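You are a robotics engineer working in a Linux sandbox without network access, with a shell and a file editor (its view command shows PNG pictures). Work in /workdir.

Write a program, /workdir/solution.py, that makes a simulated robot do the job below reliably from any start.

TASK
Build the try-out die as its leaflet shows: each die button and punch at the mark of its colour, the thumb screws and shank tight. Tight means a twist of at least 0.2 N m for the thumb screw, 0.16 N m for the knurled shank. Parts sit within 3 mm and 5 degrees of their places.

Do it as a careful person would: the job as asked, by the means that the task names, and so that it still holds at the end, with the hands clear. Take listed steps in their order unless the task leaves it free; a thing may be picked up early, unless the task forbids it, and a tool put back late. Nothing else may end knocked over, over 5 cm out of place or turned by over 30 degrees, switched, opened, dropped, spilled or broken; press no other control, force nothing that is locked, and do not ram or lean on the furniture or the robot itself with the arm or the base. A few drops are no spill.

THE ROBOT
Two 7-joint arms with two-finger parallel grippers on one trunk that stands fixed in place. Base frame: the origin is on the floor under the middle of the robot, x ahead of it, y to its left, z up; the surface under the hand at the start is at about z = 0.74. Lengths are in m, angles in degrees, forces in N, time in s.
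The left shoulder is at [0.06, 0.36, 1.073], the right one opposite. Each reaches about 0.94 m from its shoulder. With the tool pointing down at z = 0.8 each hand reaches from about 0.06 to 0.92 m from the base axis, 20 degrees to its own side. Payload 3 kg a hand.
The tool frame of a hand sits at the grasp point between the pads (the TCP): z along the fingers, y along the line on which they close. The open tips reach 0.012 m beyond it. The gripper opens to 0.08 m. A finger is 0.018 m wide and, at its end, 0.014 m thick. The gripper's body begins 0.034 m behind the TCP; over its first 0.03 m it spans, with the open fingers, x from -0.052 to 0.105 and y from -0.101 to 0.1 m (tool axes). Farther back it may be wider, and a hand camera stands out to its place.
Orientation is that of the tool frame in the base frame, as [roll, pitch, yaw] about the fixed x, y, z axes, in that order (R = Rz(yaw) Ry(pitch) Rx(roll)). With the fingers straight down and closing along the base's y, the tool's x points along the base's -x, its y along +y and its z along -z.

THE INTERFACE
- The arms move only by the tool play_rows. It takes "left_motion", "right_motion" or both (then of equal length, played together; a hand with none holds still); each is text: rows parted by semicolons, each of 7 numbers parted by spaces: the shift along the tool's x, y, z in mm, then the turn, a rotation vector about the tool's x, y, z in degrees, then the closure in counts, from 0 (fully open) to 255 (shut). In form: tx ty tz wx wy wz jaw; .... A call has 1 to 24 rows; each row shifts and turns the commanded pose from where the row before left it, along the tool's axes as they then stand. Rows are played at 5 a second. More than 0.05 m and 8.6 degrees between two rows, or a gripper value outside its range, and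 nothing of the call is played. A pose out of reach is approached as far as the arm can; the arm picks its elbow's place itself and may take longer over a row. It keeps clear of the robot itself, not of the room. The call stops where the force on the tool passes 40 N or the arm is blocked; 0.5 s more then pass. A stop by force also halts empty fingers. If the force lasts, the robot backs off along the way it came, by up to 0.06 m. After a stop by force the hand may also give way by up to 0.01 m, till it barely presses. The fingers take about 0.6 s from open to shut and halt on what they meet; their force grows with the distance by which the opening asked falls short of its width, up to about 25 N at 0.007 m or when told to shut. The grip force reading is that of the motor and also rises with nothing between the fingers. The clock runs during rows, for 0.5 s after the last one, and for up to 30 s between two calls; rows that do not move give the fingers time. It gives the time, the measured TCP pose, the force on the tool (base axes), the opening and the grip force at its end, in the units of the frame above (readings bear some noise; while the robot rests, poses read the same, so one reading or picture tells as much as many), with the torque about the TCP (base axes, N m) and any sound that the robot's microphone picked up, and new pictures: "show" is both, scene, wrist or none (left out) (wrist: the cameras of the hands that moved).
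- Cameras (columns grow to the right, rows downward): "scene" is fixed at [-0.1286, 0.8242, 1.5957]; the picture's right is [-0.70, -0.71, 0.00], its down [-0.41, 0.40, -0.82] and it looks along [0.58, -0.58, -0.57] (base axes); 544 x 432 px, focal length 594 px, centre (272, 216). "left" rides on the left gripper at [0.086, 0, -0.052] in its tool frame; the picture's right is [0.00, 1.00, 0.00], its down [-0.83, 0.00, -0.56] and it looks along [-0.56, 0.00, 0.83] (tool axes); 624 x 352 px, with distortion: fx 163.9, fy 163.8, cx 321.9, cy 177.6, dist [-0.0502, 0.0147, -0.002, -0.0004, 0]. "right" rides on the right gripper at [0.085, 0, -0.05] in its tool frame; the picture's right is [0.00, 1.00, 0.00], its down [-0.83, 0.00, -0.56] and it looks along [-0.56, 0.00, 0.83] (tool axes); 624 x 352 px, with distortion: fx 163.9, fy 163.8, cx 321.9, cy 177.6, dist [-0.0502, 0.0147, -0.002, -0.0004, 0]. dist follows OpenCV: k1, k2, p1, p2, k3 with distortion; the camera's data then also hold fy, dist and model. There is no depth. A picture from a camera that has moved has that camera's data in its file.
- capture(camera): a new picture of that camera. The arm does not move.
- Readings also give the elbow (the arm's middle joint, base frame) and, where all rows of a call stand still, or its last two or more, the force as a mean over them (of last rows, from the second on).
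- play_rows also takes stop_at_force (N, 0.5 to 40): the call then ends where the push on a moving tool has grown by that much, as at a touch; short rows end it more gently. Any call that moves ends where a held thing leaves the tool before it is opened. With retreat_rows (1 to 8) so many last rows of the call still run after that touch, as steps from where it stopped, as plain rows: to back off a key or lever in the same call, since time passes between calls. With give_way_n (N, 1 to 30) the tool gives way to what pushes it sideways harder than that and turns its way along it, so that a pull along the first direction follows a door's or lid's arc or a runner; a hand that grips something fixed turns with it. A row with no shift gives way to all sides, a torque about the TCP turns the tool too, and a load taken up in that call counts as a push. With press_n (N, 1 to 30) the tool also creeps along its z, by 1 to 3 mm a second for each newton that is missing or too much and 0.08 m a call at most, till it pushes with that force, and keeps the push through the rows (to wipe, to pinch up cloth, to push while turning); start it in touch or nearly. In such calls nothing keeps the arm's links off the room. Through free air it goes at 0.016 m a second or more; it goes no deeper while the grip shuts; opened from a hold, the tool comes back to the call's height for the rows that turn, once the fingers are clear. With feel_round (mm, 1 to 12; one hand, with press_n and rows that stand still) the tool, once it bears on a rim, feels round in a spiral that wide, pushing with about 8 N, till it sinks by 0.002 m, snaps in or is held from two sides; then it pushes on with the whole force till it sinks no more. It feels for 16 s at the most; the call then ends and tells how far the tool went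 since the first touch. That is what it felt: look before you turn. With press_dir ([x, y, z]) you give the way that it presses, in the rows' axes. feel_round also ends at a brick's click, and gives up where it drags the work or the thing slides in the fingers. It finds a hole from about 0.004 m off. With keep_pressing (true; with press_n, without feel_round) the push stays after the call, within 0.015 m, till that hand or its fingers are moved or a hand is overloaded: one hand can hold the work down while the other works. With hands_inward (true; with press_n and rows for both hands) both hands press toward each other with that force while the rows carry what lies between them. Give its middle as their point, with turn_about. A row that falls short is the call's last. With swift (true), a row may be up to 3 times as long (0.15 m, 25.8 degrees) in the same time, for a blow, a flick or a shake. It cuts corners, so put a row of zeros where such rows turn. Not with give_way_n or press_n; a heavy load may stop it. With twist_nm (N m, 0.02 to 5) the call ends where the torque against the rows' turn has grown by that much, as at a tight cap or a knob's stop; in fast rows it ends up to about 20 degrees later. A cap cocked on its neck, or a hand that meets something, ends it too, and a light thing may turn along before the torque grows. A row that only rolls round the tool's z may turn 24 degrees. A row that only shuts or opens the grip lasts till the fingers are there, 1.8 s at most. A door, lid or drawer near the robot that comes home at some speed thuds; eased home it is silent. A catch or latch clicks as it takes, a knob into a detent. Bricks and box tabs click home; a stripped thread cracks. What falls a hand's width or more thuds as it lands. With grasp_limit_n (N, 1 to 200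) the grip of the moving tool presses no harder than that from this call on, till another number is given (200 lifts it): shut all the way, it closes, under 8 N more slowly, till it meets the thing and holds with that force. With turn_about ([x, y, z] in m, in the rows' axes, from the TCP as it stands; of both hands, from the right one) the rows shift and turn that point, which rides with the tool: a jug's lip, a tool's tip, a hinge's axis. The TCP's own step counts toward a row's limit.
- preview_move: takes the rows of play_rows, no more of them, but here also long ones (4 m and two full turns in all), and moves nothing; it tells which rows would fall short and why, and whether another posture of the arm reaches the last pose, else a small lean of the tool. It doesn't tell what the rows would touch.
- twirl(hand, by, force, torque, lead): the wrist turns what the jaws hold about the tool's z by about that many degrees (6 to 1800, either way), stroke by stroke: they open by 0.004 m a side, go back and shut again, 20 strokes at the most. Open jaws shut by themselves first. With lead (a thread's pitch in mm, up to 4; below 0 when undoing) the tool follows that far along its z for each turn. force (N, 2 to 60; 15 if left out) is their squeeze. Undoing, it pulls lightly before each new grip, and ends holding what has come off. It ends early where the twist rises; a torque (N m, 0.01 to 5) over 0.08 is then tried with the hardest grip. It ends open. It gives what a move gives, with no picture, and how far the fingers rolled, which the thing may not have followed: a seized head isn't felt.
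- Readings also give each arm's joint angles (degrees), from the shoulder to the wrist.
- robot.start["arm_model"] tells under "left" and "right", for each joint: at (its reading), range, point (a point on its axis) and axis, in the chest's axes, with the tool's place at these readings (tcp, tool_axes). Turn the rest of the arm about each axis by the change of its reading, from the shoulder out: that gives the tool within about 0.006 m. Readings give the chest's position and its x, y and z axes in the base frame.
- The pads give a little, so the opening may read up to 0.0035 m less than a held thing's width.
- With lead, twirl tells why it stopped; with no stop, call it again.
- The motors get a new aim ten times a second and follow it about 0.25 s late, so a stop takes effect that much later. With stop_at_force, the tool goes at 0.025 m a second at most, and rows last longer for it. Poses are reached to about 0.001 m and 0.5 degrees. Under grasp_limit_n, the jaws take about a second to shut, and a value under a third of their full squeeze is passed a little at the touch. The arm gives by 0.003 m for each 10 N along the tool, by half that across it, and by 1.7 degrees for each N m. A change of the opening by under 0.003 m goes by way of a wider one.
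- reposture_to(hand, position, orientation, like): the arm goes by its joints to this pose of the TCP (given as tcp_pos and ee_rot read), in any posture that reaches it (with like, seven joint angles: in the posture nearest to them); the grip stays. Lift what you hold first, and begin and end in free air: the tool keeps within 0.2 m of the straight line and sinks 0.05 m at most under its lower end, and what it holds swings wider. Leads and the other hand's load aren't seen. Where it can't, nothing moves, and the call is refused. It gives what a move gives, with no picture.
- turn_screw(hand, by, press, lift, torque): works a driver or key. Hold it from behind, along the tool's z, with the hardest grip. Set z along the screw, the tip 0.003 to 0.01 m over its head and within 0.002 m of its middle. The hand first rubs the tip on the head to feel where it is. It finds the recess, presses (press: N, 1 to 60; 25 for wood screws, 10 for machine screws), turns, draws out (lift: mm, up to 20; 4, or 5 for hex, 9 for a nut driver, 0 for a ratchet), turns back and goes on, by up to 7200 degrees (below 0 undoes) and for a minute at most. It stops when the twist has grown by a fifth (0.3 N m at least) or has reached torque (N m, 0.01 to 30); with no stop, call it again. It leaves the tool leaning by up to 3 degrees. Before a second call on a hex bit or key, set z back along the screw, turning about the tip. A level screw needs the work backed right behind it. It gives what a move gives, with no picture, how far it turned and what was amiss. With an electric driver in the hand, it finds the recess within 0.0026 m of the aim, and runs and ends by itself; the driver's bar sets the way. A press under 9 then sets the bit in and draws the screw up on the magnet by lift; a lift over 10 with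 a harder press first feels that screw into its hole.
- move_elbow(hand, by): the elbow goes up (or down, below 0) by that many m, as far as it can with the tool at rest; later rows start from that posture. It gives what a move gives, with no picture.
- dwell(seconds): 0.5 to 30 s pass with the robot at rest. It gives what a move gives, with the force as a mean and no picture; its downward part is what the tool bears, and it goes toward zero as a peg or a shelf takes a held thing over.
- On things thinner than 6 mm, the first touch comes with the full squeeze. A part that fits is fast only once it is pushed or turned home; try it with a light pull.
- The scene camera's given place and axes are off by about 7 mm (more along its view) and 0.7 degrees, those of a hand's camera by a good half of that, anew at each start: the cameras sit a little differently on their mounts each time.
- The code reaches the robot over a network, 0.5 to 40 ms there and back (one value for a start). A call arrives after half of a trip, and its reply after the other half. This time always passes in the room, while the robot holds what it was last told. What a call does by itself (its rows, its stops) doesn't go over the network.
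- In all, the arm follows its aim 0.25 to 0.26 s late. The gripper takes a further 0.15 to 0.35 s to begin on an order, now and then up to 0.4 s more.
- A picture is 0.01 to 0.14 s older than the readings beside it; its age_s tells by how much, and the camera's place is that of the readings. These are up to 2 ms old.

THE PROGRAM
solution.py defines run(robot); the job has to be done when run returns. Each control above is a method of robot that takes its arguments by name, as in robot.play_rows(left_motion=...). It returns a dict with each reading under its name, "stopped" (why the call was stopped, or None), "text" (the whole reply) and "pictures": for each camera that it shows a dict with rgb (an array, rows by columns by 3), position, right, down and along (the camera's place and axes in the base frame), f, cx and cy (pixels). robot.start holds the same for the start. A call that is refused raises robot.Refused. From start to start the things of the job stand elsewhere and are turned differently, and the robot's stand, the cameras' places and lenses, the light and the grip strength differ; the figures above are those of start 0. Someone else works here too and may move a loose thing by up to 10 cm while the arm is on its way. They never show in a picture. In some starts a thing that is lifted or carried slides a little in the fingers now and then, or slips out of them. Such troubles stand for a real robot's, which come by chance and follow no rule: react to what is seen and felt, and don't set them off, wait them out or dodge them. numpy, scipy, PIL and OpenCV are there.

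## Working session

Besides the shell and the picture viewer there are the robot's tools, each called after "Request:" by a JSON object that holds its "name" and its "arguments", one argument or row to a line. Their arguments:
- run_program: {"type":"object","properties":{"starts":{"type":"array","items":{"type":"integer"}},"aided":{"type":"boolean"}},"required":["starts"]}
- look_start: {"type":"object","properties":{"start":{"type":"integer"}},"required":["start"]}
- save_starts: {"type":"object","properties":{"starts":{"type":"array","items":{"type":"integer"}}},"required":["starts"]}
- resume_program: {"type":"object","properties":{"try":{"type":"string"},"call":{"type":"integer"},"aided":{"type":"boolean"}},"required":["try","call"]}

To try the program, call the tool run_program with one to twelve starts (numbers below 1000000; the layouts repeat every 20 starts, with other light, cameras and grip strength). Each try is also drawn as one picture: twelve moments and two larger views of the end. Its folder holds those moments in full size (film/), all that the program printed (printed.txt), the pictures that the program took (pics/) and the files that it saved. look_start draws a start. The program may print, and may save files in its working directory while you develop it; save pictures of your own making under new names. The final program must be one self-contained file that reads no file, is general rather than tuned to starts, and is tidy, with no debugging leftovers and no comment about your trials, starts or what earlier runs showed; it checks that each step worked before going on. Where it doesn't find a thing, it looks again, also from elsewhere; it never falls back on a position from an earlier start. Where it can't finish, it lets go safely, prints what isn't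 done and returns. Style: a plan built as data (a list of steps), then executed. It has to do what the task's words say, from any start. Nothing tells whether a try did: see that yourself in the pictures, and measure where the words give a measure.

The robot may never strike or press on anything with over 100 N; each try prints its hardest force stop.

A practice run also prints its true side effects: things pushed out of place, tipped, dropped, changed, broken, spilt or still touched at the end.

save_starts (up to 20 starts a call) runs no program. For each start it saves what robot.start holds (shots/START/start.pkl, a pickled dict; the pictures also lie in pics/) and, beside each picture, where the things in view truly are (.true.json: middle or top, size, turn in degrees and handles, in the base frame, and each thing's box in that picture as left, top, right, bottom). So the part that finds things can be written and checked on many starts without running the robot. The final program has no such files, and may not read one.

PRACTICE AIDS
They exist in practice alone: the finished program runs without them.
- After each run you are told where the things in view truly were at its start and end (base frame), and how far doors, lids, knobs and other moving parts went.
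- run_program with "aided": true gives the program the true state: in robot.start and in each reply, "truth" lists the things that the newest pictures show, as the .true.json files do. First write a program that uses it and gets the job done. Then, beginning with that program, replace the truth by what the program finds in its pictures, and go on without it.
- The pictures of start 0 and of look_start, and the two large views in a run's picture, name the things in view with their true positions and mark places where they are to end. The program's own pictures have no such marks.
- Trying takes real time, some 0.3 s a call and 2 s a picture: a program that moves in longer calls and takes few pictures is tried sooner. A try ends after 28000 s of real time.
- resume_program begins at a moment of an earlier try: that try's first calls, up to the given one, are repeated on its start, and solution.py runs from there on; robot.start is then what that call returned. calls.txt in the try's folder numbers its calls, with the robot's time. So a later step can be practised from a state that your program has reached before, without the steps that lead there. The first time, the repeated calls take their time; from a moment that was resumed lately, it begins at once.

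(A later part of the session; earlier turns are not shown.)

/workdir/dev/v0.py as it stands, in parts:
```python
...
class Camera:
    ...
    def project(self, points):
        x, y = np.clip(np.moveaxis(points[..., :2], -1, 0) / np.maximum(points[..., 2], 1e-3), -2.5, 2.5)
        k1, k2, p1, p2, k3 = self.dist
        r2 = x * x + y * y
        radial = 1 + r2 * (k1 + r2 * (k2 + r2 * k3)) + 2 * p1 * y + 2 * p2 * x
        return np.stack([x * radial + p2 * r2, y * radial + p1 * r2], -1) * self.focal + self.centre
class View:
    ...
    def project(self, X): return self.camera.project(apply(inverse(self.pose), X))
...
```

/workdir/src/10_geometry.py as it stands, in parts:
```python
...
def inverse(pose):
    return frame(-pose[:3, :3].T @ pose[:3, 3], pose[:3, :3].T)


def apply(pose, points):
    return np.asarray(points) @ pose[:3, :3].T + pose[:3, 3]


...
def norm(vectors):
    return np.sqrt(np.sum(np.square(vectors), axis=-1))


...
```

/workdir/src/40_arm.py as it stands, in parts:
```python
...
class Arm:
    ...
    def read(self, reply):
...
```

Request:
{"name": "run_program", "arguments": {
  "starts": [0,1,2,3,4,5,6,7,8,9,10,11],
  "aided": true
}}

```text
start 0: the program ran to its end; ended at 147 s after 144 calls; force stops 0; side effects: none; picture: runs/012_start0/film.png
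truly, at the start (base frame, m): die shoe middle [0.613, -0.175, 0.792], turned 69.0 degrees; gold die button middle [0.528, 0.245, 0.75], turned -138.0 degrees; gold punch middle [0.773, 0.246, 0.769], turned -100.0 degrees; black die button middle [0.57, 0.338, 0.762], turned -105.0 degrees; black punch middle [0.779, 0.194, 0.769], turned -143.0 degrees; silver die button middle [0.572, 0.263, 0.762], turned -90.0 degrees; silver punch middle [0.747, 0.357, 0.782], turned -30.0 degrees; brass collar middle [0.643, 0.227, 0.76], turned -167.0 degrees; die spring middle [0.668, 0.006, 0.755], turned 134.0 degrees; brass collar middle [0.609, 0.351, 0.76], turned 70.0 degrees; die spring middle [0.768, 0.145, 0.755], turned 83.0 degrees; guide plate middle [0.757, -0.443, 0.767], turned -90.0 degrees; punch plate middle [0.613, -0.442, 0.768], turned -90.0 degrees; top plate middle [0.685, -0.443, 0.775], turned -90.0 degrees; thumb screw middle [0.631, 0.148, 0.775], turned -90.0 degrees; thumb screw middle [0.671, 0.084, 0.761], turned -78.0 degrees
truly, at the end (base frame, m): die shoe middle [0.613, -0.175, 0.792], turned 69.0 degrees; gold die button middle [0.528, 0.245, 0.75], turned -138.0 degrees; gold punch middle [0.773, 0.246, 0.769], turned -100.0 degrees; black die button middle [0.57, 0.338, 0.762], turned -105.0 degrees; black punch middle [0.779, 0.194, 0.769], turned -143.0 degrees; silver die button middle [0.572, 0.263, 0.762], turned -90.0 degrees; silver punch middle [0.747, 0.357, 0.782], turned -30.0 degrees; brass collar middle [0.643, 0.227, 0.76], turned -167.0 degrees; die spring middle [0.668, 0.006, 0.755], turned 134.0 degrees; brass collar middle [0.609, 0.351, 0.76], turned 70.0 degrees; die spring middle [0.768, 0.145, 0.755],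 turned 83.0 degrees; guide plate middle [0.757, -0.443, 0.767], turned -90.0 degrees; punch plate middle [0.613, -0.442, 0.768], turned -90.0 degrees; top plate middle [0.685, -0.443, 0.775], turned -90.0 degrees; thumb screw middle [0.631, 0.148, 0.775], turned -90.0 degrees; thumb screw middle [0.671, 0.084, 0.761], turned -78.0 degrees
bench [ 0.72 -0.1 ] -1.0

start 1: the program ran to its end; ended at 149 s after 144 calls; force stops 0; side effects: none; picture: runs/012_start1/film.png
truly, at the start (base frame, m): die shoe middle [0.625, -0.126, 0.792], turned -136.0 degrees; gold die button middle [0.583, 0.243, 0.762], turned -90.0 degrees; gold punch middle [0.778, 0.251, 0.769], turned -71.0 degrees; black die button middle [0.557, 0.329, 0.762], turned 150.0 degrees; black punch middle [0.73, 0.228, 0.783], turned -90.0 degrees; silver die button middle [0.542, 0.259, 0.75], turned 135.0 degrees; silver punch middle [0.771, 0.3, 0.769], turned 160.0 degrees; brass collar middle [0.766, 0.181, 0.752], turned 88.0 degrees; die spring middle [0.673, 0.071, 0.755], turned -73.0 degrees; brass collar middle [0.54, 0.156, 0.748], turned 85.0 degrees; die spring middle [0.782, 0.363, 0.755], turned 53.0 degrees; guide plate middle [0.72, -0.44, 0.767], turned -85.0 degrees; punch plate middle [0.576, -0.453, 0.768], turned -85.0 degrees; top plate middle [0.824, -0.413, 0.753], turned 98.0 degrees; thumb screw middle [0.624, 0.052, 0.761], turned -150.0 degrees; thumb screw middle [0.696, 0.183, 0.773], turned -14.0 degrees
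truly, at the end (base frame, m): die shoe middle [0.625, -0.126, 0.792], turned -136.0 degrees; gold die button middle [0.583, 0.243, 0.762], turned -90.0 degrees; gold punch middle [0.778, 0.251, 0.769], turned -71.0 degrees; black die button middle [0.557, 0.329, 0.762], turned 150.0 degrees; black punch middle [0.73, 0.228, 0.783], turned -90.0 degrees; silver die button middle [0.542, 0.259, 0.75], turned 135.0 degrees; silver punch middle [0.771, 0.3, 0.769], turned 160.0 degrees; brass collar middle [0.766, 0.181, 0.752], turned 88.0 degrees; die spring middle [0.673, 0.071, 0.755], turned -73.0 degrees; brass collar middle [0.54, 0.156, 0.748], turned 85.0 degrees; die spring middle [0.782, 0.363, 0.755], turned 53.0 degrees; guide plate middle [0.72, -0.44, 0.767], turned -85.0 degrees; punch plate middle [0.576, -0.453, 0.768], turned -85.0 degrees; top plate middle [0.824, -0.413, 0.753], turned 98.0 degrees; thumb screw middle [0.624, 0.052, 0.761], turned -150.0 degrees; thumb screw middle [0.696, 0.183, 0.773], turned -14.0 degrees
bench [ 0.71 -0.11] 1.0

start 2: the program ran to its end; ended at 152 s after 145 calls; force stops 0; side effects: none; picture: runs/012_start2/film.png
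truly, at the start (base frame, m): die shoe middle [0.658, -0.281, 0.792], turned -101.0 degrees; gold die button middle [0.525, 0.166, 0.748], turned -92.0 degrees; gold punch middle [0.798, 0.161, 0.769], turned 85.0 degrees; black die button middle [0.578, 0.264, 0.762], turned -78.0 degrees; black punch middle [0.806, 0.093, 0.769], turned 97.0 degrees; silver die button middle [0.613, 0.199, 0.762], turned -174.0 degrees; silver punch middle [0.771, 0.239, 0.769], turned -85.0 degrees; brass collar middle [0.544, -0.188, 0.748], turned 153.0 degrees; die spring middle [0.631, 0.117, 0.767], turned -25.0 degrees; brass collar middle [0.533, 0.246, 0.748], turned -42.0 degrees; die spring middle [0.657, -0.005, 0.755], turned 100.0 degrees; guide plate middle [0.765, -0.537, 0.767], turned -91.0 degrees; punch plate middle [0.621, -0.535, 0.768], turned -91.0 degrees; top plate middle [0.693, -0.536, 0.775], turned -91.0 degrees; thumb screw middle [0.641, -0.052, 0.761], turned -131.0 degrees; thumb screw middle [0.725, 0.072, 0.773], turned 50.0 degrees
truly, at the end (base frame, m): die shoe middle [0.658, -0.281, 0.792], turned -101.0 degrees; gold die button middle [0.525, 0.166, 0.748], turned -92.0 degrees; gold punch middle [0.798, 0.161, 0.769], turned 85.0 degrees; black die button middle [0.578, 0.264, 0.762], turned -78.0 degrees; black punch middle [0.806, 0.093, 0.769], turned 97.0 degrees; silver die button middle [0.613, 0.199, 0.762], turned -174.0 degrees; silver punch middle [0.771, 0.239, 0.769], turned -85.0 degrees; brass collar middle [0.544, -0.188, 0.748], turned 153.0 degrees; die spring middle [0.631, 0.117, 0.767], turned -25.0 degrees; brass collar middle [0.533, 0.246, 0.748], turned -42.0 degrees; die spring middle [0.657, -0.005,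 0.755], turned 100.0 degrees; guide plate middle [0.765, -0.537, 0.767], turned -91.0 degrees; punch plate middle [0.621, -0.535, 0.768], turned -91.0 degrees; top plate middle [0.693, -0.536, 0.775], turned -91.0 degrees; thumb screw middle [0.641, -0.052, 0.761], turned -131.0 degrees; thumb screw middle [0.725, 0.072, 0.773], turned 50.0 degrees
bench [ 0.72 -0.21] -1.0

start 3: the program ran to its end; ended at 147 s after 134 calls; force stops 0; side effects: none; picture: runs/012_start3/film.png
truly, at the start (base frame, m): die shoe middle [0.276, -0.598, 0.792], turned 54.0 degrees; gold die button middle [0.521, -0.266, 0.762], turned -20.0 degrees; gold punch middle [0.748, -0.371, 0.769], turned 128.0 degrees; black die button middle [0.66, -0.181, 0.75], turned -21.0 degrees; black punch middle [0.605, -0.437, 0.781], turned -87.0 degrees; silver die button middle [0.536, -0.223, 0.75], turned -7.0 degrees; silver punch middle [0.741, -0.28, 0.769], turned -50.0 degrees; brass collar middle [0.612, -0.148, 0.748], turned -45.0 degrees; die spring middle [0.768, -0.305, 0.755], turned -68.0 degrees; brass collar middle [0.394, -0.348, 0.748], turned -103.0 degrees; die spring middle [0.789, -0.364, 0.755], turned -47.0 degrees; guide plate middle [0.168, -0.882, 0.767], turned -142.0 degrees; punch plate middle [0.079, -0.769, 0.768], turned -142.0 degrees; top plate middle [0.123, -0.825, 0.775], turned -142.0 degrees; thumb screw middle [0.506, -0.398, 0.773], turned -123.0 degrees; thumb screw middle [0.458, -0.515, 0.752], turned 136.0 degrees
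truly, at the end (base frame, m): die shoe middle [0.276, -0.598, 0.792], turned 54.0 degrees; gold die button middle [0.521, -0.266, 0.762], turned -20.0 degrees; gold punch middle [0.748, -0.371, 0.769], turned 128.0 degrees; black die button middle [0.66, -0.181, 0.75], turned -21.0 degrees; black punch middle [0.605, -0.437, 0.781], turned -87.0 degrees; silver die button middle [0.536, -0.223, 0.75], turned -7.0 degrees; silver punch middle [0.741, -0.28, 0.769], turned -50.0 degrees; brass collar middle [0.612, -0.148, 0.748], turned -45.0 degrees; die spring middle [0.768, -0.305, 0.755], turned -68.0 degrees; brass collar middle [0.394, -0.348, 0.748], turned -103.0 degrees; die spring middle [0.789, -0.364, 0.755], turned -47.0 degrees; guide plate middle [0.168, -0.882, 0.767], turned -142.0 degrees; punch plate middle [0.079, -0.769, 0.768], turned -142.0 degrees; top plate middle [0.123, -0.825, 0.775], turned -142.0 degrees; thumb screw middle [0.506, -0.398, 0.773], turned -123.0 degrees; thumb screw middle [0.458, -0.515, 0.752], turned 136.0 degrees
bench [ 0.41 -0.62] -45.0

start 4: the program ran to its end; ended at 151 s after 144 calls; force stops 0; side effects: none; picture: runs/012_start4/film.png
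truly, at the start (base frame, m): die shoe middle [0.601, -0.172, 0.792], turned 91.0 degrees; gold die button middle [0.528, 0.191, 0.75], turned -30.0 degrees; gold punch middle [0.782, 0.278, 0.769], turned -111.0 degrees; black die button middle [0.544, 0.334, 0.75], turned -139.0 degrees; black punch middle [0.77, 0.235, 0.769], turned -38.0 degrees; silver die button middle [0.611, 0.288, 0.762], turned 170.0 degrees; silver punch middle [0.715, 0.39, 0.769], turned 87.0 degrees; brass collar middle [0.785, 0.382, 0.748], turned 148.0 degrees; die spring middle [0.812, 0.195, 0.755], turned -73.0 degrees; brass collar middle [0.686, -0.001, 0.748], turned -133.0 degrees; die spring middle [0.599, 0.047, 0.755], turned -26.0 degrees; guide plate middle [0.727, -0.438, 0.767], turned -90.0 degrees; punch plate middle [0.583, -0.438, 0.768], turned -90.0 degrees; top plate middle [0.655, -0.438, 0.775], turned -90.0 degrees; thumb screw middle [0.65, 0.103, 0.761], turned 106.0 degrees; thumb screw middle [0.683, 0.17, 0.773], turned 180.0 degrees
truly, at the end (base frame, m): die shoe middle [0.601, -0.172, 0.792], turned 91.0 degrees; gold die button middle [0.528, 0.191, 0.75], turned -30.0 degrees; gold punch middle [0.782, 0.278, 0.769], turned -111.0 degrees; black die button middle [0.544, 0.334, 0.75], turned -139.0 degrees; black punch middle [0.77, 0.235, 0.769], turned -38.0 degrees; silver die button middle [0.611, 0.288, 0.762], turned 170.0 degrees; silver punch middle [0.715, 0.39, 0.769], turned 87.0 degrees; brass collar middle [0.785, 0.382, 0.748], turned 148.0 degrees; die spring middle [0.812, 0.195, 0.755], turned -73.0 degrees; brass collar middle [0.686, -0.001, 0.748], turned -133.0 degrees; die spring middle [0.599, 0.047, 0.755], turned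 -26.0 degrees; guide plate middle [0.727, -0.438, 0.767], turned -90.0 degrees; punch plate middle [0.583, -0.438, 0.768], turned -90.0 degrees; top plate middle [0.655, -0.438, 0.775], turned -90.0 degrees; thumb screw middle [0.65, 0.103, 0.761], turned 106.0 degrees; thumb screw middle [0.683, 0.17, 0.773], turned 180.0 degrees
bench [ 0.72 -0.11] 1.0

start 5: the program ran to its end; ended at 153 s after 145 calls; force stops 1, the hardest at 40 N; side effects: none; picture: runs/012_start5/film.png
truly, at the start (base frame, m): die shoe middle [0.601, -0.16, 0.792], turned -84.0 degrees; gold die button middle [0.522, 0.206, 0.75], turned -163.0 degrees; gold punch middle [0.73, 0.278, 0.783], turned -90.0 degrees; black die button middle [0.533, 0.362, 0.75], turned 79.0 degrees; black punch middle [0.786, 0.209, 0.769], turned 18.0 degrees; silver die button middle [0.558, 0.297, 0.762], turned 28.0 degrees; silver punch middle [0.715, 0.365, 0.77], turned -47.0 degrees; brass collar middle [0.621, 0.419, 0.748], turned -22.0 degrees; die spring middle [0.667, 0.048, 0.755], turned 91.0 degrees; brass collar middle [0.619, 0.046, 0.748], turned -106.0 degrees; die spring middle [0.678, 0.248, 0.767], turned -73.0 degrees; guide plate middle [0.728, -0.435, 0.767], turned -87.0 degrees; punch plate middle [0.584, -0.442, 0.768], turned -87.0 degrees; top plate middle [0.656, -0.439, 0.775], turned -87.0 degrees; thumb screw middle [0.611, 0.1, 0.761], turned -40.0 degrees; thumb screw middle [0.651, 0.107, 0.754], turned 39.0 degrees
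truly, at the end (base frame, m): die shoe middle [0.601, -0.16, 0.792], turned -84.0 degrees; gold die button middle [0.522, 0.206, 0.75], turned -163.0 degrees; gold punch middle [0.73, 0.278, 0.783], turned -90.0 degrees; black die button middle [0.533, 0.362, 0.75], turned 79.0 degrees; black punch middle [0.786, 0.209, 0.769], turned 18.0 degrees; silver die button middle [0.558, 0.297, 0.762], turned 28.0 degrees; silver punch middle [0.715, 0.365, 0.77], turned -47.0 degrees; brass collar middle [0.621, 0.419, 0.748], turned -22.0 degrees; die spring middle [0.667, 0.048, 0.755], turned 91.0 degrees; brass collar middle [0.619, 0.046, 0.748], turned -106.0 degrees; die spring middle [0.678, 0.248, 0.767], turned -73.0 degrees; guide plate middle [0.728, -0.435, 0.767], turned -87.0 degrees; punch plate middle [0.584, -0.442, 0.768], turned -87.0 degrees; top plate middle [0.656, -0.439, 0.775], turned -87.0 degrees; thumb screw middle [0.611, 0.1, 0.761], turned -40.0 degrees; thumb screw middle [0.651, 0.107, 0.754], turned 39.0 degrees
bench [ 0.72 -0.13] -1.0
stopped stopped in row 12 (right hand): the force on the tool passed its limit at 40 N (the readings are from after the stop); the commanded pose is now the measured one

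start 6: the program ran to its end; ended at 155 s after 144 calls; force stops 0; side effects: none; picture: runs/012_start6/film.png
truly, at the start (base frame, m): die shoe middle [0.626, -0.164, 0.792], turned 116.0 degrees; gold die button middle [0.537, 0.209, 0.748], turned -92.0 degrees; gold punch middle [0.784, 0.312, 0.746], turned -168.0 degrees; black die button middle [0.583, 0.333, 0.762], turned -90.0 degrees; black punch middle [0.777, 0.226, 0.769], turned 169.0 degrees; silver die button middle [0.541, 0.304, 0.748], turned -90.0 degrees; silver punch middle [0.793, 0.319, 0.769], turned 91.0 degrees; brass collar middle [0.577, -0.021, 0.748], turned -99.0 degrees; die spring middle [0.522, 0.391, 0.755], turned -142.0 degrees; brass collar middle [0.677, 0.406, 0.748], turned 15.0 degrees; die spring middle [0.719, 0.182, 0.767], turned 80.0 degrees; guide plate middle [0.747, -0.434, 0.767], turned -90.0 degrees; punch plate middle [0.603, -0.436, 0.768], turned -90.0 degrees; top plate middle [0.675, -0.435, 0.775], turned -90.0 degrees; thumb screw middle [0.613, 0.101, 0.761], turned 157.0 degrees; thumb screw middle [0.679, 0.128, 0.773], turned 150.0 degrees
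truly, at the end (base frame, m): die shoe middle [0.626, -0.164, 0.792], turned 116.0 degrees; gold die button middle [0.537, 0.209, 0.748], turned -92.0 degrees; gold punch middle [0.784, 0.312, 0.746], turned -168.0 degrees; black die button middle [0.583, 0.333, 0.762], turned -90.0 degrees; black punch middle [0.777, 0.226, 0.769], turned 169.0 degrees; silver die button middle [0.541, 0.304, 0.748], turned -90.0 degrees; silver punch middle [0.793, 0.319, 0.769], turned 91.0 degrees; brass collar middle [0.577, -0.021, 0.748], turned -99.0 degrees; die spring middle [0.522, 0.391, 0.755], turned -142.0 degrees; brass collar middle [0.677, 0.406, 0.748], turned 15.0 degrees; die spring middle [0.719, 0.182, 0.767], turned 80.0 degrees; guide plate middle [0.747, -0.434, 0.767], turned -90.0 degrees; punch plate middle [0.603, -0.436, 0.768], turned -90.0 degrees; top plate middle [0.675, -0.435, 0.775], turned -90.0 degrees; thumb screw middle [0.613, 0.101, 0.761], turned 157.0 degrees; thumb screw middle [0.679, 0.128, 0.773], turned 150.0 degrees
bench [ 0.72 -0.11] -1.0

start 7: the program ran to its end; ended at 151 s after 144 calls; force stops 0; side effects: none; picture: runs/012_start7/film.png
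truly, at the start (base frame, m): die shoe middle [0.614, -0.179, 0.792], turned -61.0 degrees; gold die button middle [0.54, 0.243, 0.75], turned -75.0 degrees; gold punch middle [0.73, 0.278, 0.783], turned -90.0 degrees; black die button middle [0.599, 0.347, 0.762], turned 0.0 degrees; black punch middle [0.748, 0.204, 0.783], turned 50.0 degrees; silver die button middle [0.53, 0.297, 0.75], turned 81.0 degrees; silver punch middle [0.776, 0.359, 0.769], turned -146.0 degrees; brass collar middle [0.66, 0.39, 0.748], turned 129.0 degrees; die spring middle [0.815, 0.356, 0.755], turned -75.0 degrees; brass collar middle [0.778, 0.274, 0.748], turned 140.0 degrees; die spring middle [0.555, 0.38, 0.755], turned -163.0 degrees; guide plate middle [0.717, -0.443, 0.767], turned -93.0 degrees; punch plate middle [0.574, -0.436, 0.768], turned -93.0 degrees; top plate middle [0.646, -0.439, 0.775], turned -93.0 degrees; thumb screw middle [0.622, 0.1, 0.761], turned -44.0 degrees; thumb screw middle [0.699, 0.095, 0.761], turned 176.0 degrees
truly, at the end (base frame, m): die shoe middle [0.614, -0.179, 0.792], turned -61.0 degrees; gold die button middle [0.54, 0.243, 0.75], turned -75.0 degrees; gold punch middle [0.73, 0.278, 0.783], turned -90.0 degrees; black die button middle [0.599, 0.347, 0.762], turned 0.0 degrees; black punch middle [0.748, 0.204, 0.783], turned 50.0 degrees; silver die button middle [0.53, 0.297, 0.75], turned 81.0 degrees; silver punch middle [0.776, 0.359, 0.769], turned -146.0 degrees; brass collar middle [0.66, 0.39, 0.748], turned 129.0 degrees; die spring middle [0.815, 0.356, 0.755], turned -75.0 degrees; brass collar middle [0.778, 0.274, 0.748], turned 140.0 degrees; die spring middle [0.555, 0.38, 0.755], turned -163.0 degrees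; guide plate middle [0.717, -0.443, 0.767], turned -93.0 degrees; punch plate middle [0.574, -0.436, 0.768], turned -93.0 degrees; top plate middle [0.646, -0.439, 0.775], turned -93.0 degrees; thumb screw middle [0.622, 0.1, 0.761], turned -44.0 degrees; thumb screw middle [0.699, 0.095, 0.761], turned 176.0 degrees
bench [ 0.71 -0.11] 1.0

start 8: the program ran to its end; ended at 149 s after 141 calls; force stops 0; side effects: none; picture: runs/012_start8/film.png
truly, at the start (base frame, m): die shoe middle [0.642, -0.245, 0.792], turned 106.0 degrees; gold die button middle [0.569, 0.199, 0.762], turned 31.0 degrees; gold punch middle [0.77, 0.229, 0.769], turned -67.0 degrees; black die button middle [0.615, 0.286, 0.762], turned 10.0 degrees; black punch middle [0.74, 0.124, 0.781], turned -96.0 degrees; silver die button middle [0.61, 0.235, 0.762], turned 76.0 degrees; silver punch middle [0.779, 0.308, 0.752], turned -74.0 degrees; brass collar middle [0.531, 0.154, 0.748], turned 85.0 degrees; die spring middle [0.777, 0.335, 0.755], turned -98.0 degrees; brass collar middle [0.807, 0.276, 0.748], turned -89.0 degrees; die spring middle [0.543, 0.325, 0.755], turned -1.0 degrees; guide plate middle [0.712, -0.502, 0.767], turned -94.0 degrees; punch plate middle [0.568, -0.492, 0.768], turned -94.0 degrees; top plate middle [0.64, -0.497, 0.775], turned -94.0 degrees; thumb screw middle [0.641, 0.043, 0.761], turned -42.0 degrees; thumb screw middle [0.676, -0.006, 0.761], turned 63.0 degrees
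truly, at the end (base frame, m): die shoe middle [0.642, -0.245, 0.792], turned 106.0 degrees; gold die button middle [0.569, 0.199, 0.762], turned 31.0 degrees; gold punch middle [0.77, 0.229, 0.769], turned -67.0 degrees; black die button middle [0.615, 0.286, 0.762], turned 10.0 degrees; black punch middle [0.74, 0.124, 0.781], turned -96.0 degrees; silver die button middle [0.61, 0.235, 0.762], turned 76.0 degrees; silver punch middle [0.779, 0.308, 0.752], turned -74.0 degrees; brass collar middle [0.531, 0.154, 0.748], turned 85.0 degrees; die spring middle [0.777, 0.335, 0.755], turned -98.0 degrees; brass collar middle [0.807, 0.276, 0.748], turned -89.0 degrees; die spring middle [0.543, 0.325, 0.755], turned -1.0 degrees; guide plate middle [0.712, -0.502, 0.767], turned -94.0 degrees; punch plate middle [0.568, -0.492, 0.768], turned -94.0 degrees; top plate middle [0.64, -0.497, 0.775], turned -94.0 degrees; thumb screw middle [0.641, 0.043, 0.761], turned -42.0 degrees; thumb screw middle [0.676, -0.006, 0.761], turned 63.0 degrees
bench [ 0.72 -0.16] -1.0

start 9: the program ran to its end; ended at 148 s after 144 calls; force stops 0; side effects: none; picture: runs/012_start9/film.png
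truly, at the start (base frame, m): die shoe middle [0.578, -0.096, 0.792], turned -104.0 degrees; gold die button middle [0.597, 0.231, 0.762], turned 11.0 degrees; gold punch middle [0.778, 0.293, 0.769], turned -64.0 degrees; black die button middle [0.532, 0.365, 0.75], turned -144.0 degrees; black punch middle [0.73, 0.278, 0.783], turned -90.0 degrees; silver die button middle [0.574, 0.327, 0.762], turned 115.0 degrees; silver punch middle [0.798, 0.379, 0.769], turned -15.0 degrees; brass collar middle [0.669, 0.014, 0.748], turned 115.0 degrees; die spring middle [0.665, 0.136, 0.755], turned -179.0 degrees; brass collar middle [0.553, 0.155, 0.752], turned 158.0 degrees; die spring middle [0.797, 0.228, 0.751], turned 89.0 degrees; guide plate middle [0.751, -0.39, 0.767], turned -89.0 degrees; punch plate middle [0.607, -0.392, 0.768], turned -89.0 degrees; top plate middle [0.679, -0.391, 0.775], turned -89.0 degrees; thumb screw middle [0.631, 0.198, 0.775], turned -90.0 degrees; thumb screw middle [0.708, 0.204, 0.773], turned 134.0 degrees
truly, at the end (base frame, m): die shoe middle [0.578, -0.096, 0.792], turned -104.0 degrees; gold die button middle [0.597, 0.231, 0.762], turned 11.0 degrees; gold punch middle [0.778, 0.293, 0.769], turned -64.0 degrees; black die button middle [0.532, 0.365, 0.75], turned -144.0 degrees; black punch middle [0.73, 0.278, 0.783], turned -90.0 degrees; silver die button middle [0.574, 0.327, 0.762], turned 115.0 degrees; silver punch middle [0.798, 0.379, 0.769], turned -15.0 degrees; brass collar middle [0.669, 0.014, 0.748], turned 115.0 degrees; die spring middle [0.665, 0.136, 0.755], turned -179.0 degrees; brass collar middle [0.553, 0.155, 0.752], turned 158.0 degrees; die spring middle [0.797, 0.228, 0.751],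 turned 89.0 degrees; guide plate middle [0.751, -0.39, 0.767], turned -89.0 degrees; punch plate middle [0.607, -0.392, 0.768], turned -89.0 degrees; top plate middle [0.679, -0.391, 0.775], turned -89.0 degrees; thumb screw middle [0.631, 0.198, 0.775], turned -90.0 degrees; thumb screw middle [0.708, 0.204, 0.773], turned 134.0 degrees
bench [ 0.71 -0.06] 1.0

start 10: the program ran to its end; ended at 160 s after 145 calls; force stops 0; side effects: none; picture: runs/012_start10/film.png
truly, at the start (base frame, m): die shoe middle [0.623, -0.214, 0.792], turned 125.0 degrees; gold die button middle [0.53, 0.087, 0.75], turned 164.0 degrees; gold punch middle [0.76, 0.196, 0.769], turned -58.0 degrees; black die button middle [0.583, 0.233, 0.762], turned -90.0 degrees; black punch middle [0.761, 0.107, 0.769], turned 92.0 degrees; silver die button middle [0.545, 0.196, 0.75], turned 127.0 degrees; silver punch middle [0.73, 0.228, 0.783], turned -90.0 degrees; brass collar middle [0.81, 0.038, 0.748], turned 154.0 degrees; die spring middle [0.823, 0.126, 0.755], turned 108.0 degrees; brass collar middle [0.786, 0.243, 0.748], turned -165.0 degrees; die spring middle [0.718, 0.281, 0.751], turned -178.0 degrees; guide plate middle [0.756, -0.551, 0.767], turned -95.0 degrees; punch plate middle [0.613, -0.539, 0.768], turned -95.0 degrees; top plate middle [0.685, -0.545, 0.775], turned -95.0 degrees; thumb screw middle [0.604, -0.032, 0.761], turned 159.0 degrees; thumb screw middle [0.691, -0.005, 0.761], turned -25.0 degrees
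truly, at the end (base frame, m): die shoe middle [0.623, -0.214, 0.792], turned 125.0 degrees; gold die button middle [0.53, 0.087, 0.75], turned 164.0 degrees; gold punch middle [0.76, 0.196, 0.769], turned -58.0 degrees; black die button middle [0.583, 0.233, 0.762], turned -90.0 degrees; black punch middle [0.761, 0.107, 0.769], turned 92.0 degrees; silver die button middle [0.545, 0.196, 0.75], turned 127.0 degrees; silver punch middle [0.73, 0.228, 0.783], turned -90.0 degrees; brass collar middle [0.81, 0.038, 0.748], turned 154.0 degrees; die spring middle [0.823, 0.126, 0.755], turned 108.0 degrees; brass collar middle [0.786, 0.243, 0.748], turned -165.0 degrees; die spring middle [0.718, 0.281, 0.751], turned -178.0 degrees; guide plate middle [0.756, -0.551, 0.767], turned -95.0 degrees; punch plate middle [0.613, -0.539, 0.768], turned -95.0 degrees; top plate middle [0.685, -0.545, 0.775], turned -95.0 degrees; thumb screw middle [0.604, -0.032, 0.761], turned 159.0 degrees; thumb screw middle [0.691, -0.005, 0.761], turned -25.0 degrees
bench [ 0.71 -0.22] -1.0

start 11: the program ran to its end; ended at 152 s after 145 calls; force stops 0; side effects: none; picture: runs/012_start11/film.png
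truly, at the start (base frame, m): die shoe middle [0.621, -0.164, 0.792], turned -44.0 degrees; gold die button middle [0.599, 0.125, 0.762], turned 8.0 degrees; gold punch middle [0.7, 0.171, 0.758], turned -54.0 degrees; black die button middle [0.577, 0.287, 0.75], turned -67.0 degrees; black punch middle [0.711, 0.067, 0.781], turned 178.0 degrees; silver die button middle [0.58, 0.164, 0.762], turned -36.0 degrees; silver punch middle [0.8, 0.224, 0.769], turned 124.0 degrees; brass collar middle [0.711, 0.268, 0.754], turned 56.0 degrees; die spring middle [0.533, 0.124, 0.755], turned 15.0 degrees; brass collar middle [0.637, 0.324, 0.748], turned -134.0 degrees; die spring middle [0.778, 0.283, 0.755], turned 124.0 degrees; guide plate middle [0.727, -0.538, 0.767], turned -90.0 degrees; punch plate middle [0.654, -0.375, 0.753], turned 101.0 degrees; top plate middle [0.808, -0.553, 0.753], turned -78.0 degrees; thumb screw middle [0.631, 0.048, 0.775], turned -90.0 degrees; thumb screw middle [0.684, -0.019, 0.761], turned 160.0 degrees
truly, at the end (base frame, m): die shoe middle [0.621, -0.164, 0.792], turned -44.0 degrees; gold die button middle [0.599, 0.125, 0.762], turned 8.0 degrees; gold punch middle [0.7, 0.171, 0.758], turned -54.0 degrees; black die button middle [0.577, 0.287, 0.75], turned -67.0 degrees; black punch middle [0.711, 0.067, 0.781], turned 178.0 degrees; silver die button middle [0.58, 0.164, 0.762], turned -36.0 degrees; silver punch middle [0.8, 0.224, 0.769], turned 124.0 degrees; brass collar middle [0.711, 0.268, 0.754], turned 56.0 degrees; die spring middle [0.533, 0.124, 0.755], turned 15.0 degrees; brass collar middle [0.637, 0.324, 0.748], turned -134.0 degrees; die spring middle [0.778, 0.283, 0.755], turned 124.0 degrees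; guide plate middle [0.727, -0.538, 0.767], turned -90.0 degrees; punch plate middle [0.654, -0.375, 0.753], turned 101.0 degrees; top plate middle [0.808, -0.553, 0.753], turned -78.0 degrees; thumb screw middle [0.631, 0.048, 0.775], turned -90.0 degrees; thumb screw middle [0.684, -0.019, 0.761], turned 160.0 degrees
bench [ 0.71 -0.21] -1.0
```

```bash
cd /workdir; ls runs; du -sh runs; df -h . | tail -1
```

```text
002_start0
003_start0
004_start0
005_start0
006_start0
007_start0
008_start0
009_start0
010_start0
011_start0
012_start0
012_start1
012_start10
012_start11
012_start2
012_start3
012_start4
012_start5
012_start6
012_start7
012_start8
012_start9
540M	runs
/dev/vda        252G  2.0G   80G   3% /
```

```bash
cd /workdir
cat > dev/t2.py <<'E'
exec(open('src/10_geometry.py').read());exec(open('dev/v0.py').read())
import pickle,sys
rows=[]
for n,key in ((6,'silver die'),(6,'gold die'),(6,'silver punch'),(8,'silver punch'),(5,'thumb'),(3,'thumb'),(11,'silver die'),(10,'silver punch'),(1,'silver die'),(11,'gold punch')):
    D=pickle.load(open(f'runs/012_start{n}/data.pkl','rb'));vs=[v for v in D['views'] if key in v['tag']][:2]
    c=min([np.array(t['centre']) for t in vs[0]['truth'] if key in t['name']],key=lambda c:norm(c-vs[1]['tool'][:3,3]))
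    vs+=sorted([v for v in D['views'] if v['tag']=='survey'],key=lambda v:norm(v['pic']['position']-c))[:3];ims=[]
    for v in vs:
        p=v['pic'];rgb=cv2.imdecode(p['rgb'],1).astype('f');w=np.median(rgb[338:,200:420],(0,1));rgb*=w.mean()/w*130/np.median(rgb)
        cam=Camera(p,v['tool']);u=cam.project(apply(inverse(v['tool']@cam.mount),c))
        ims.append(cv2.resize(np.clip(cv2.getRectSubPix(rgb,(60,60),tuple(map(float,u.round()))),0,255).astype('uint8')[::-1,::-1,::-1],None,fx=3,fy=3,interpolation=cv2.INTER_CUBIC))
    rows.append(np.hstack(ims))
cv2.imwrite('view/a.png',np.hstack([np.vstack(rows[:5]),np.vstack(rows[5:])]))
E
python dev/t2.py
```

```text
(no output)
```

View /workdir/view/a.png

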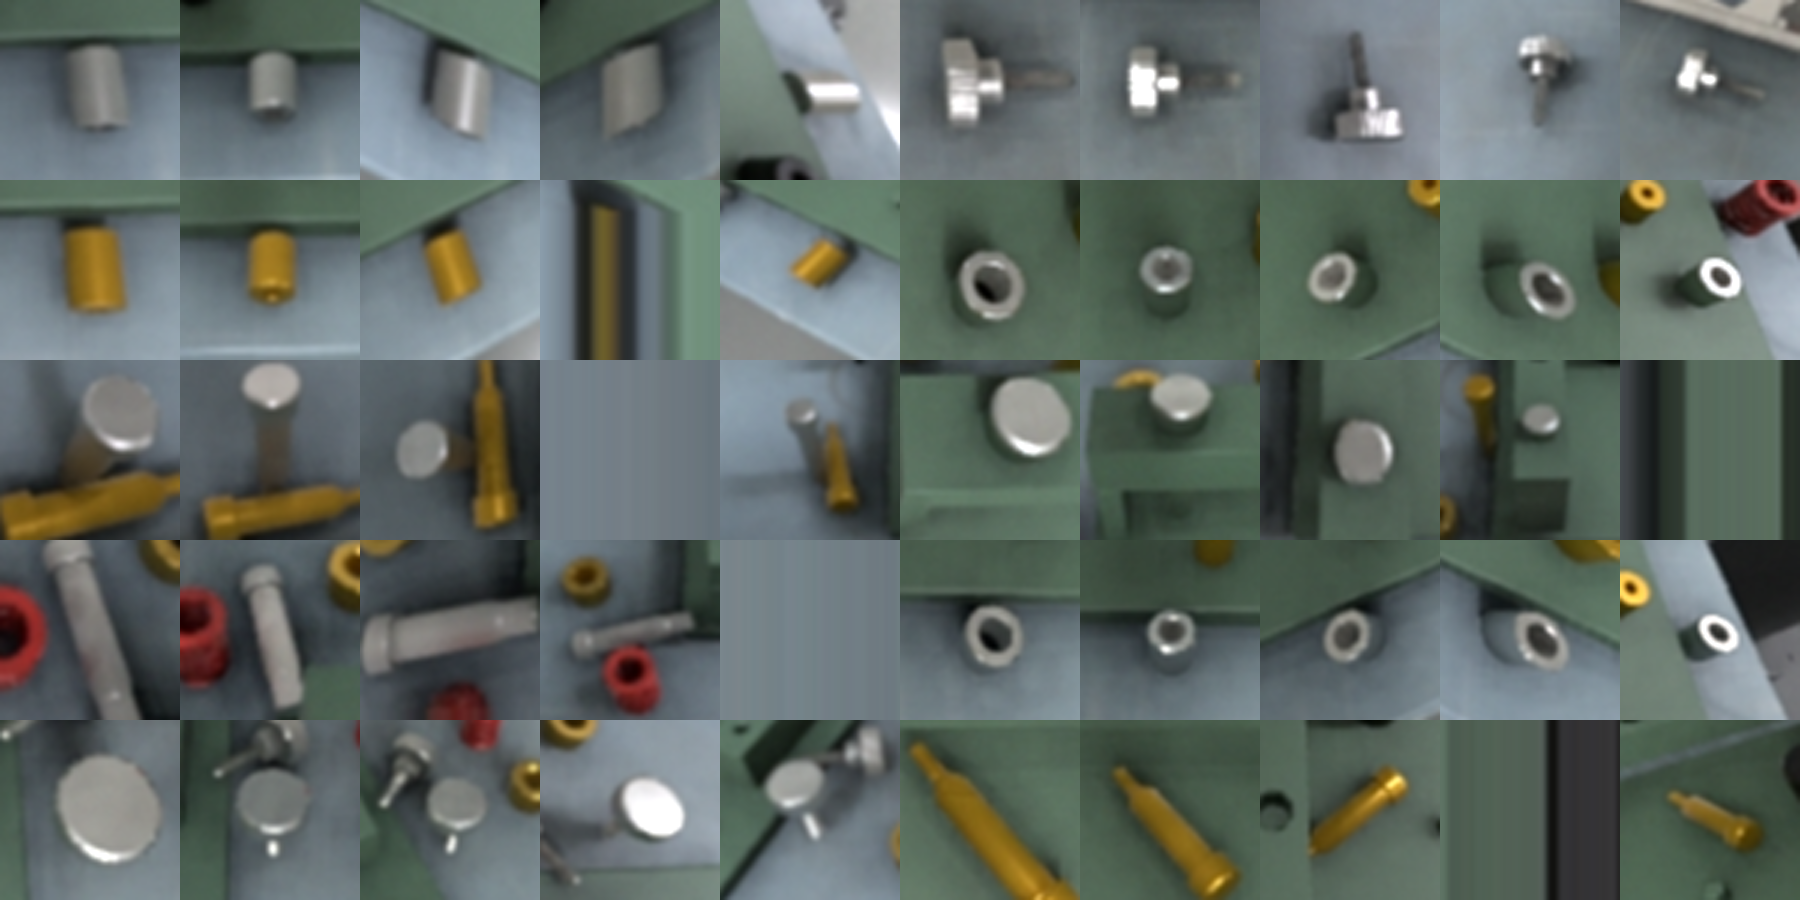

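```bash
cd /workdir; cat > dev/t3.py <<'E'
exec(open('src/10_geometry.py').read());exec(open('dev/v0.py').read())
import pickle,sys
np.set_printoptions(precision=2,suppress=True,linewidth=200)
for n in (0,4,9):
  D=pickle.load(open(f'runs/012_start{n}/data.pkl','rb'))
  for arm in ('left',):
    out=[]
    for v in [dict(pic=D['start']['pictures'][arm],tool=np.eye(4))]+[v for v in D['views'] if v['arm']==arm][:24]:
        p=v['pic'];rgb=(cv2.imdecode(p['rgb'],1) if p['rgb'].ndim<3 else p['rgb']).astype('f');L=np.log(cv2.GaussianBlur(rgb,(0,0),1)+6);C=np.dstack([L[...,0]-L[...,1],L[...,2]-L[...,1],rgb[...,1]/100])
        cam=Camera(p,v['tool']);X=np.stack(np.meshgrid(np.arange(.53,.9,.005),np.r_[np.arange(.39,.5,.005),np.arange(-.03,.09,.005)]+(.05 if n==9 else 0),[.74]),-1).reshape(-1,3);X=X[(X[:,0]<.72)|(X[:,1]>.3)]
        uv=cam.project(apply(inverse(v['tool']@cam.mount),X)).astype(int);ok=(uv[:,0]>0)&(uv[:,0]<624)&(uv[:,1]>0)&(uv[:,1]<230)
        out.append(np.r_[np.median(C[338:,200:420],(0,1)),np.median(C[uv[ok,1],uv[ok,0]],0),np.median(rgb)/100])
    print(n,arm);print((np.array(out).T*100).round().astype(int))
E
python dev/t3.py
```

```text
0 left
[[  3   3   3   3   4   2   1   2   3   3   2   2   2   2   2   2   2   2   2   2   3   3   2   2   2]
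 [  0   2   1   1  -1   0   0  -1   2   2   1   1   1   1   1   2   2   1   2   2   2   2   1   2   2]
 [109 127 118 107 100  89  82  94 113 114 105 113 109 112 106 106 110 110 106 105 112  91 101 116 118]
 [ -8  -6  -8  -8  -7  -5  -5  -4  -6  -6  -7  -7  -8  -8  -7  -7  -8  -8  -8  -7  -7  -7  -8  -8  -7]
 [  6   5   6   5   6   5   5   5   5   4   5   5   5   5   5   6   5   5   5   5   5   6   6   5   5]
 [ 77  83  92  71  80  84  89 108  93  77  83  85  83  90  83  81  81  83  76  79  81  73  87  86  82]
 [ 88  90  86  75  88  79  75  93  84  83  80  84  79  87  81  82  79  80  76  80  80  64  82  83  89]]
4 left
[[ -8  -9  -8  -8  -9 -10 -10  -8  -8  -9  -9  -9  -9  -9  -9  -9  -9 -10  -9  -9  -9  -9  -9  -9  -9]
 [  6   7   4   3   5   5   4   7   6   7   7   7   6   7   7   6   6   4   6   4   6   5   7   5   6]
 [155 140 122 130 103 109  86 141 143 136 135 134 157 149 135 131 136  94 121 100 123 109 136  96 111]
 [-19 -19 -19 -19 -17 -17 -15 -18 -18 -19 -19 -20 -19 -19 -19 -20 -20 -20 -20 -20 -20 -19 -19 -19 -18]
 [ 11  11   9   9   9  10  10  10  10  11  10  11  10  11  11  11  11  12  11  11  11   9  10   9   9]
 [101  98  82  91 106 119 105  98  97  99  94 101 113 105  99 101 107  97  92  96  97  80  92  66  91]
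 [100  88 102 111  91  98  85  95  91  92  90  95 102  97  86  93 100  83  85  87  89  86  92  81  91]]
9 left
[[  3   2   2   2   2   1   0   0   2   2   2   1   2   2   1   1   1   1   1   1   1   2   1   1   1]
 [ -5  -3  -3  -4  -6  -5  -5  -6  -3  -3  -3  -3  -3  -4  -4  -3  -3  -3  -3  -3  -4  -3  -6  -4  -6]
 [ 79  87 100  90  77  69  77  64  90  92  95  95  93  91  90  94  97  95  94  88  96  99  67  84  72]
 [ -9  -7  -9  -9  -9  -6  -6  -5  -6  -7  -9  -8  -9  -9  -9  -9  -9  -9  -9  -9  -9  -9 -10  -9 -10]
 [  2   0   1   0   0   0   0   0   0  -1   0   0   1   1   0   1   0   0   0   0   1   1   1   1   2]
 [ 82  65  82  56  61  78  91  86  74  69  79  74  75  71  77  79  84  76  83  75  83  83  71  79  82]
 [ 71  67  68  61  66  61  71  65  68  66  72  69  69  63  68  72  76  70  74  68  74  74  59  71  65]]
```

```bash
cd /workdir; cat > dev/t4.py <<'E'
exec(open('src/10_geometry.py').read())
import pickle,sys
COLOURS = BENCH_BLUE, GREEN, BLUE, GOLD, ORANGE, RED, BLACK, SILVER, UNSURE = range(9)
def colours_in(rgb):
    red, green, blue = np.moveaxis(np.log(cv2.GaussianBlur(rgb, (0, 0), 0.7) + 6), -1, 0)
    tint = red - green + 1j * (blue - green + 0.02)
    hue, strength = np.degrees(np.angle(tint)) % 360, np.abs(tint)
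    warm = (hue > 255) | (hue < 40)
    vivid = warm & (strength > 0.25)
    dark = rgb.max(-1) < 62
    return np.select(
        [vivid & (hue > 255) & (hue < 298), vivid & (hue > 255) & (hue < 335), vivid, (hue < 150) & (strength > 0.27),
         dark & (strength < 0.13), (strength < 0.07) | warm, hue > 185],
        [GOLD, ORANGE, RED, BLUE, BLACK, SILVER, GREEN], BENCH_BLUE)
PAL=np.array([(150,110,60),(40,120,40),(255,0,0),(0,220,255),(0,120,255),(0,0,255),(0,0,0),(255,255,255),(128,128,128)],'uint8')
ims=[]
for n,k in ((0,4),(4,5),(9,6),(11,1),(6,-5),(5,12)):
    D=pickle.load(open(f'runs/012_start{n}/data.pkl','rb'));v=D['views'][k]
    rgb=cv2.imdecode(v['pic']['rgb'],1).astype('f');w=np.median(rgb[338:,200:420],(0,1));rgb*=w.mean()/w*120/np.median(rgb)
    ims.append(np.vstack([np.clip(rgb,0,255).astype('uint8')[229::-1,::-1,::-1],PAL[colours_in(rgb)][229::-1,::-1]]))
cv2.imwrite('view/a.png',np.vstack([np.hstack(ims[:3]),np.hstack(ims[3:])]))
E
python dev/t4.py
```

```text
(no output)
```

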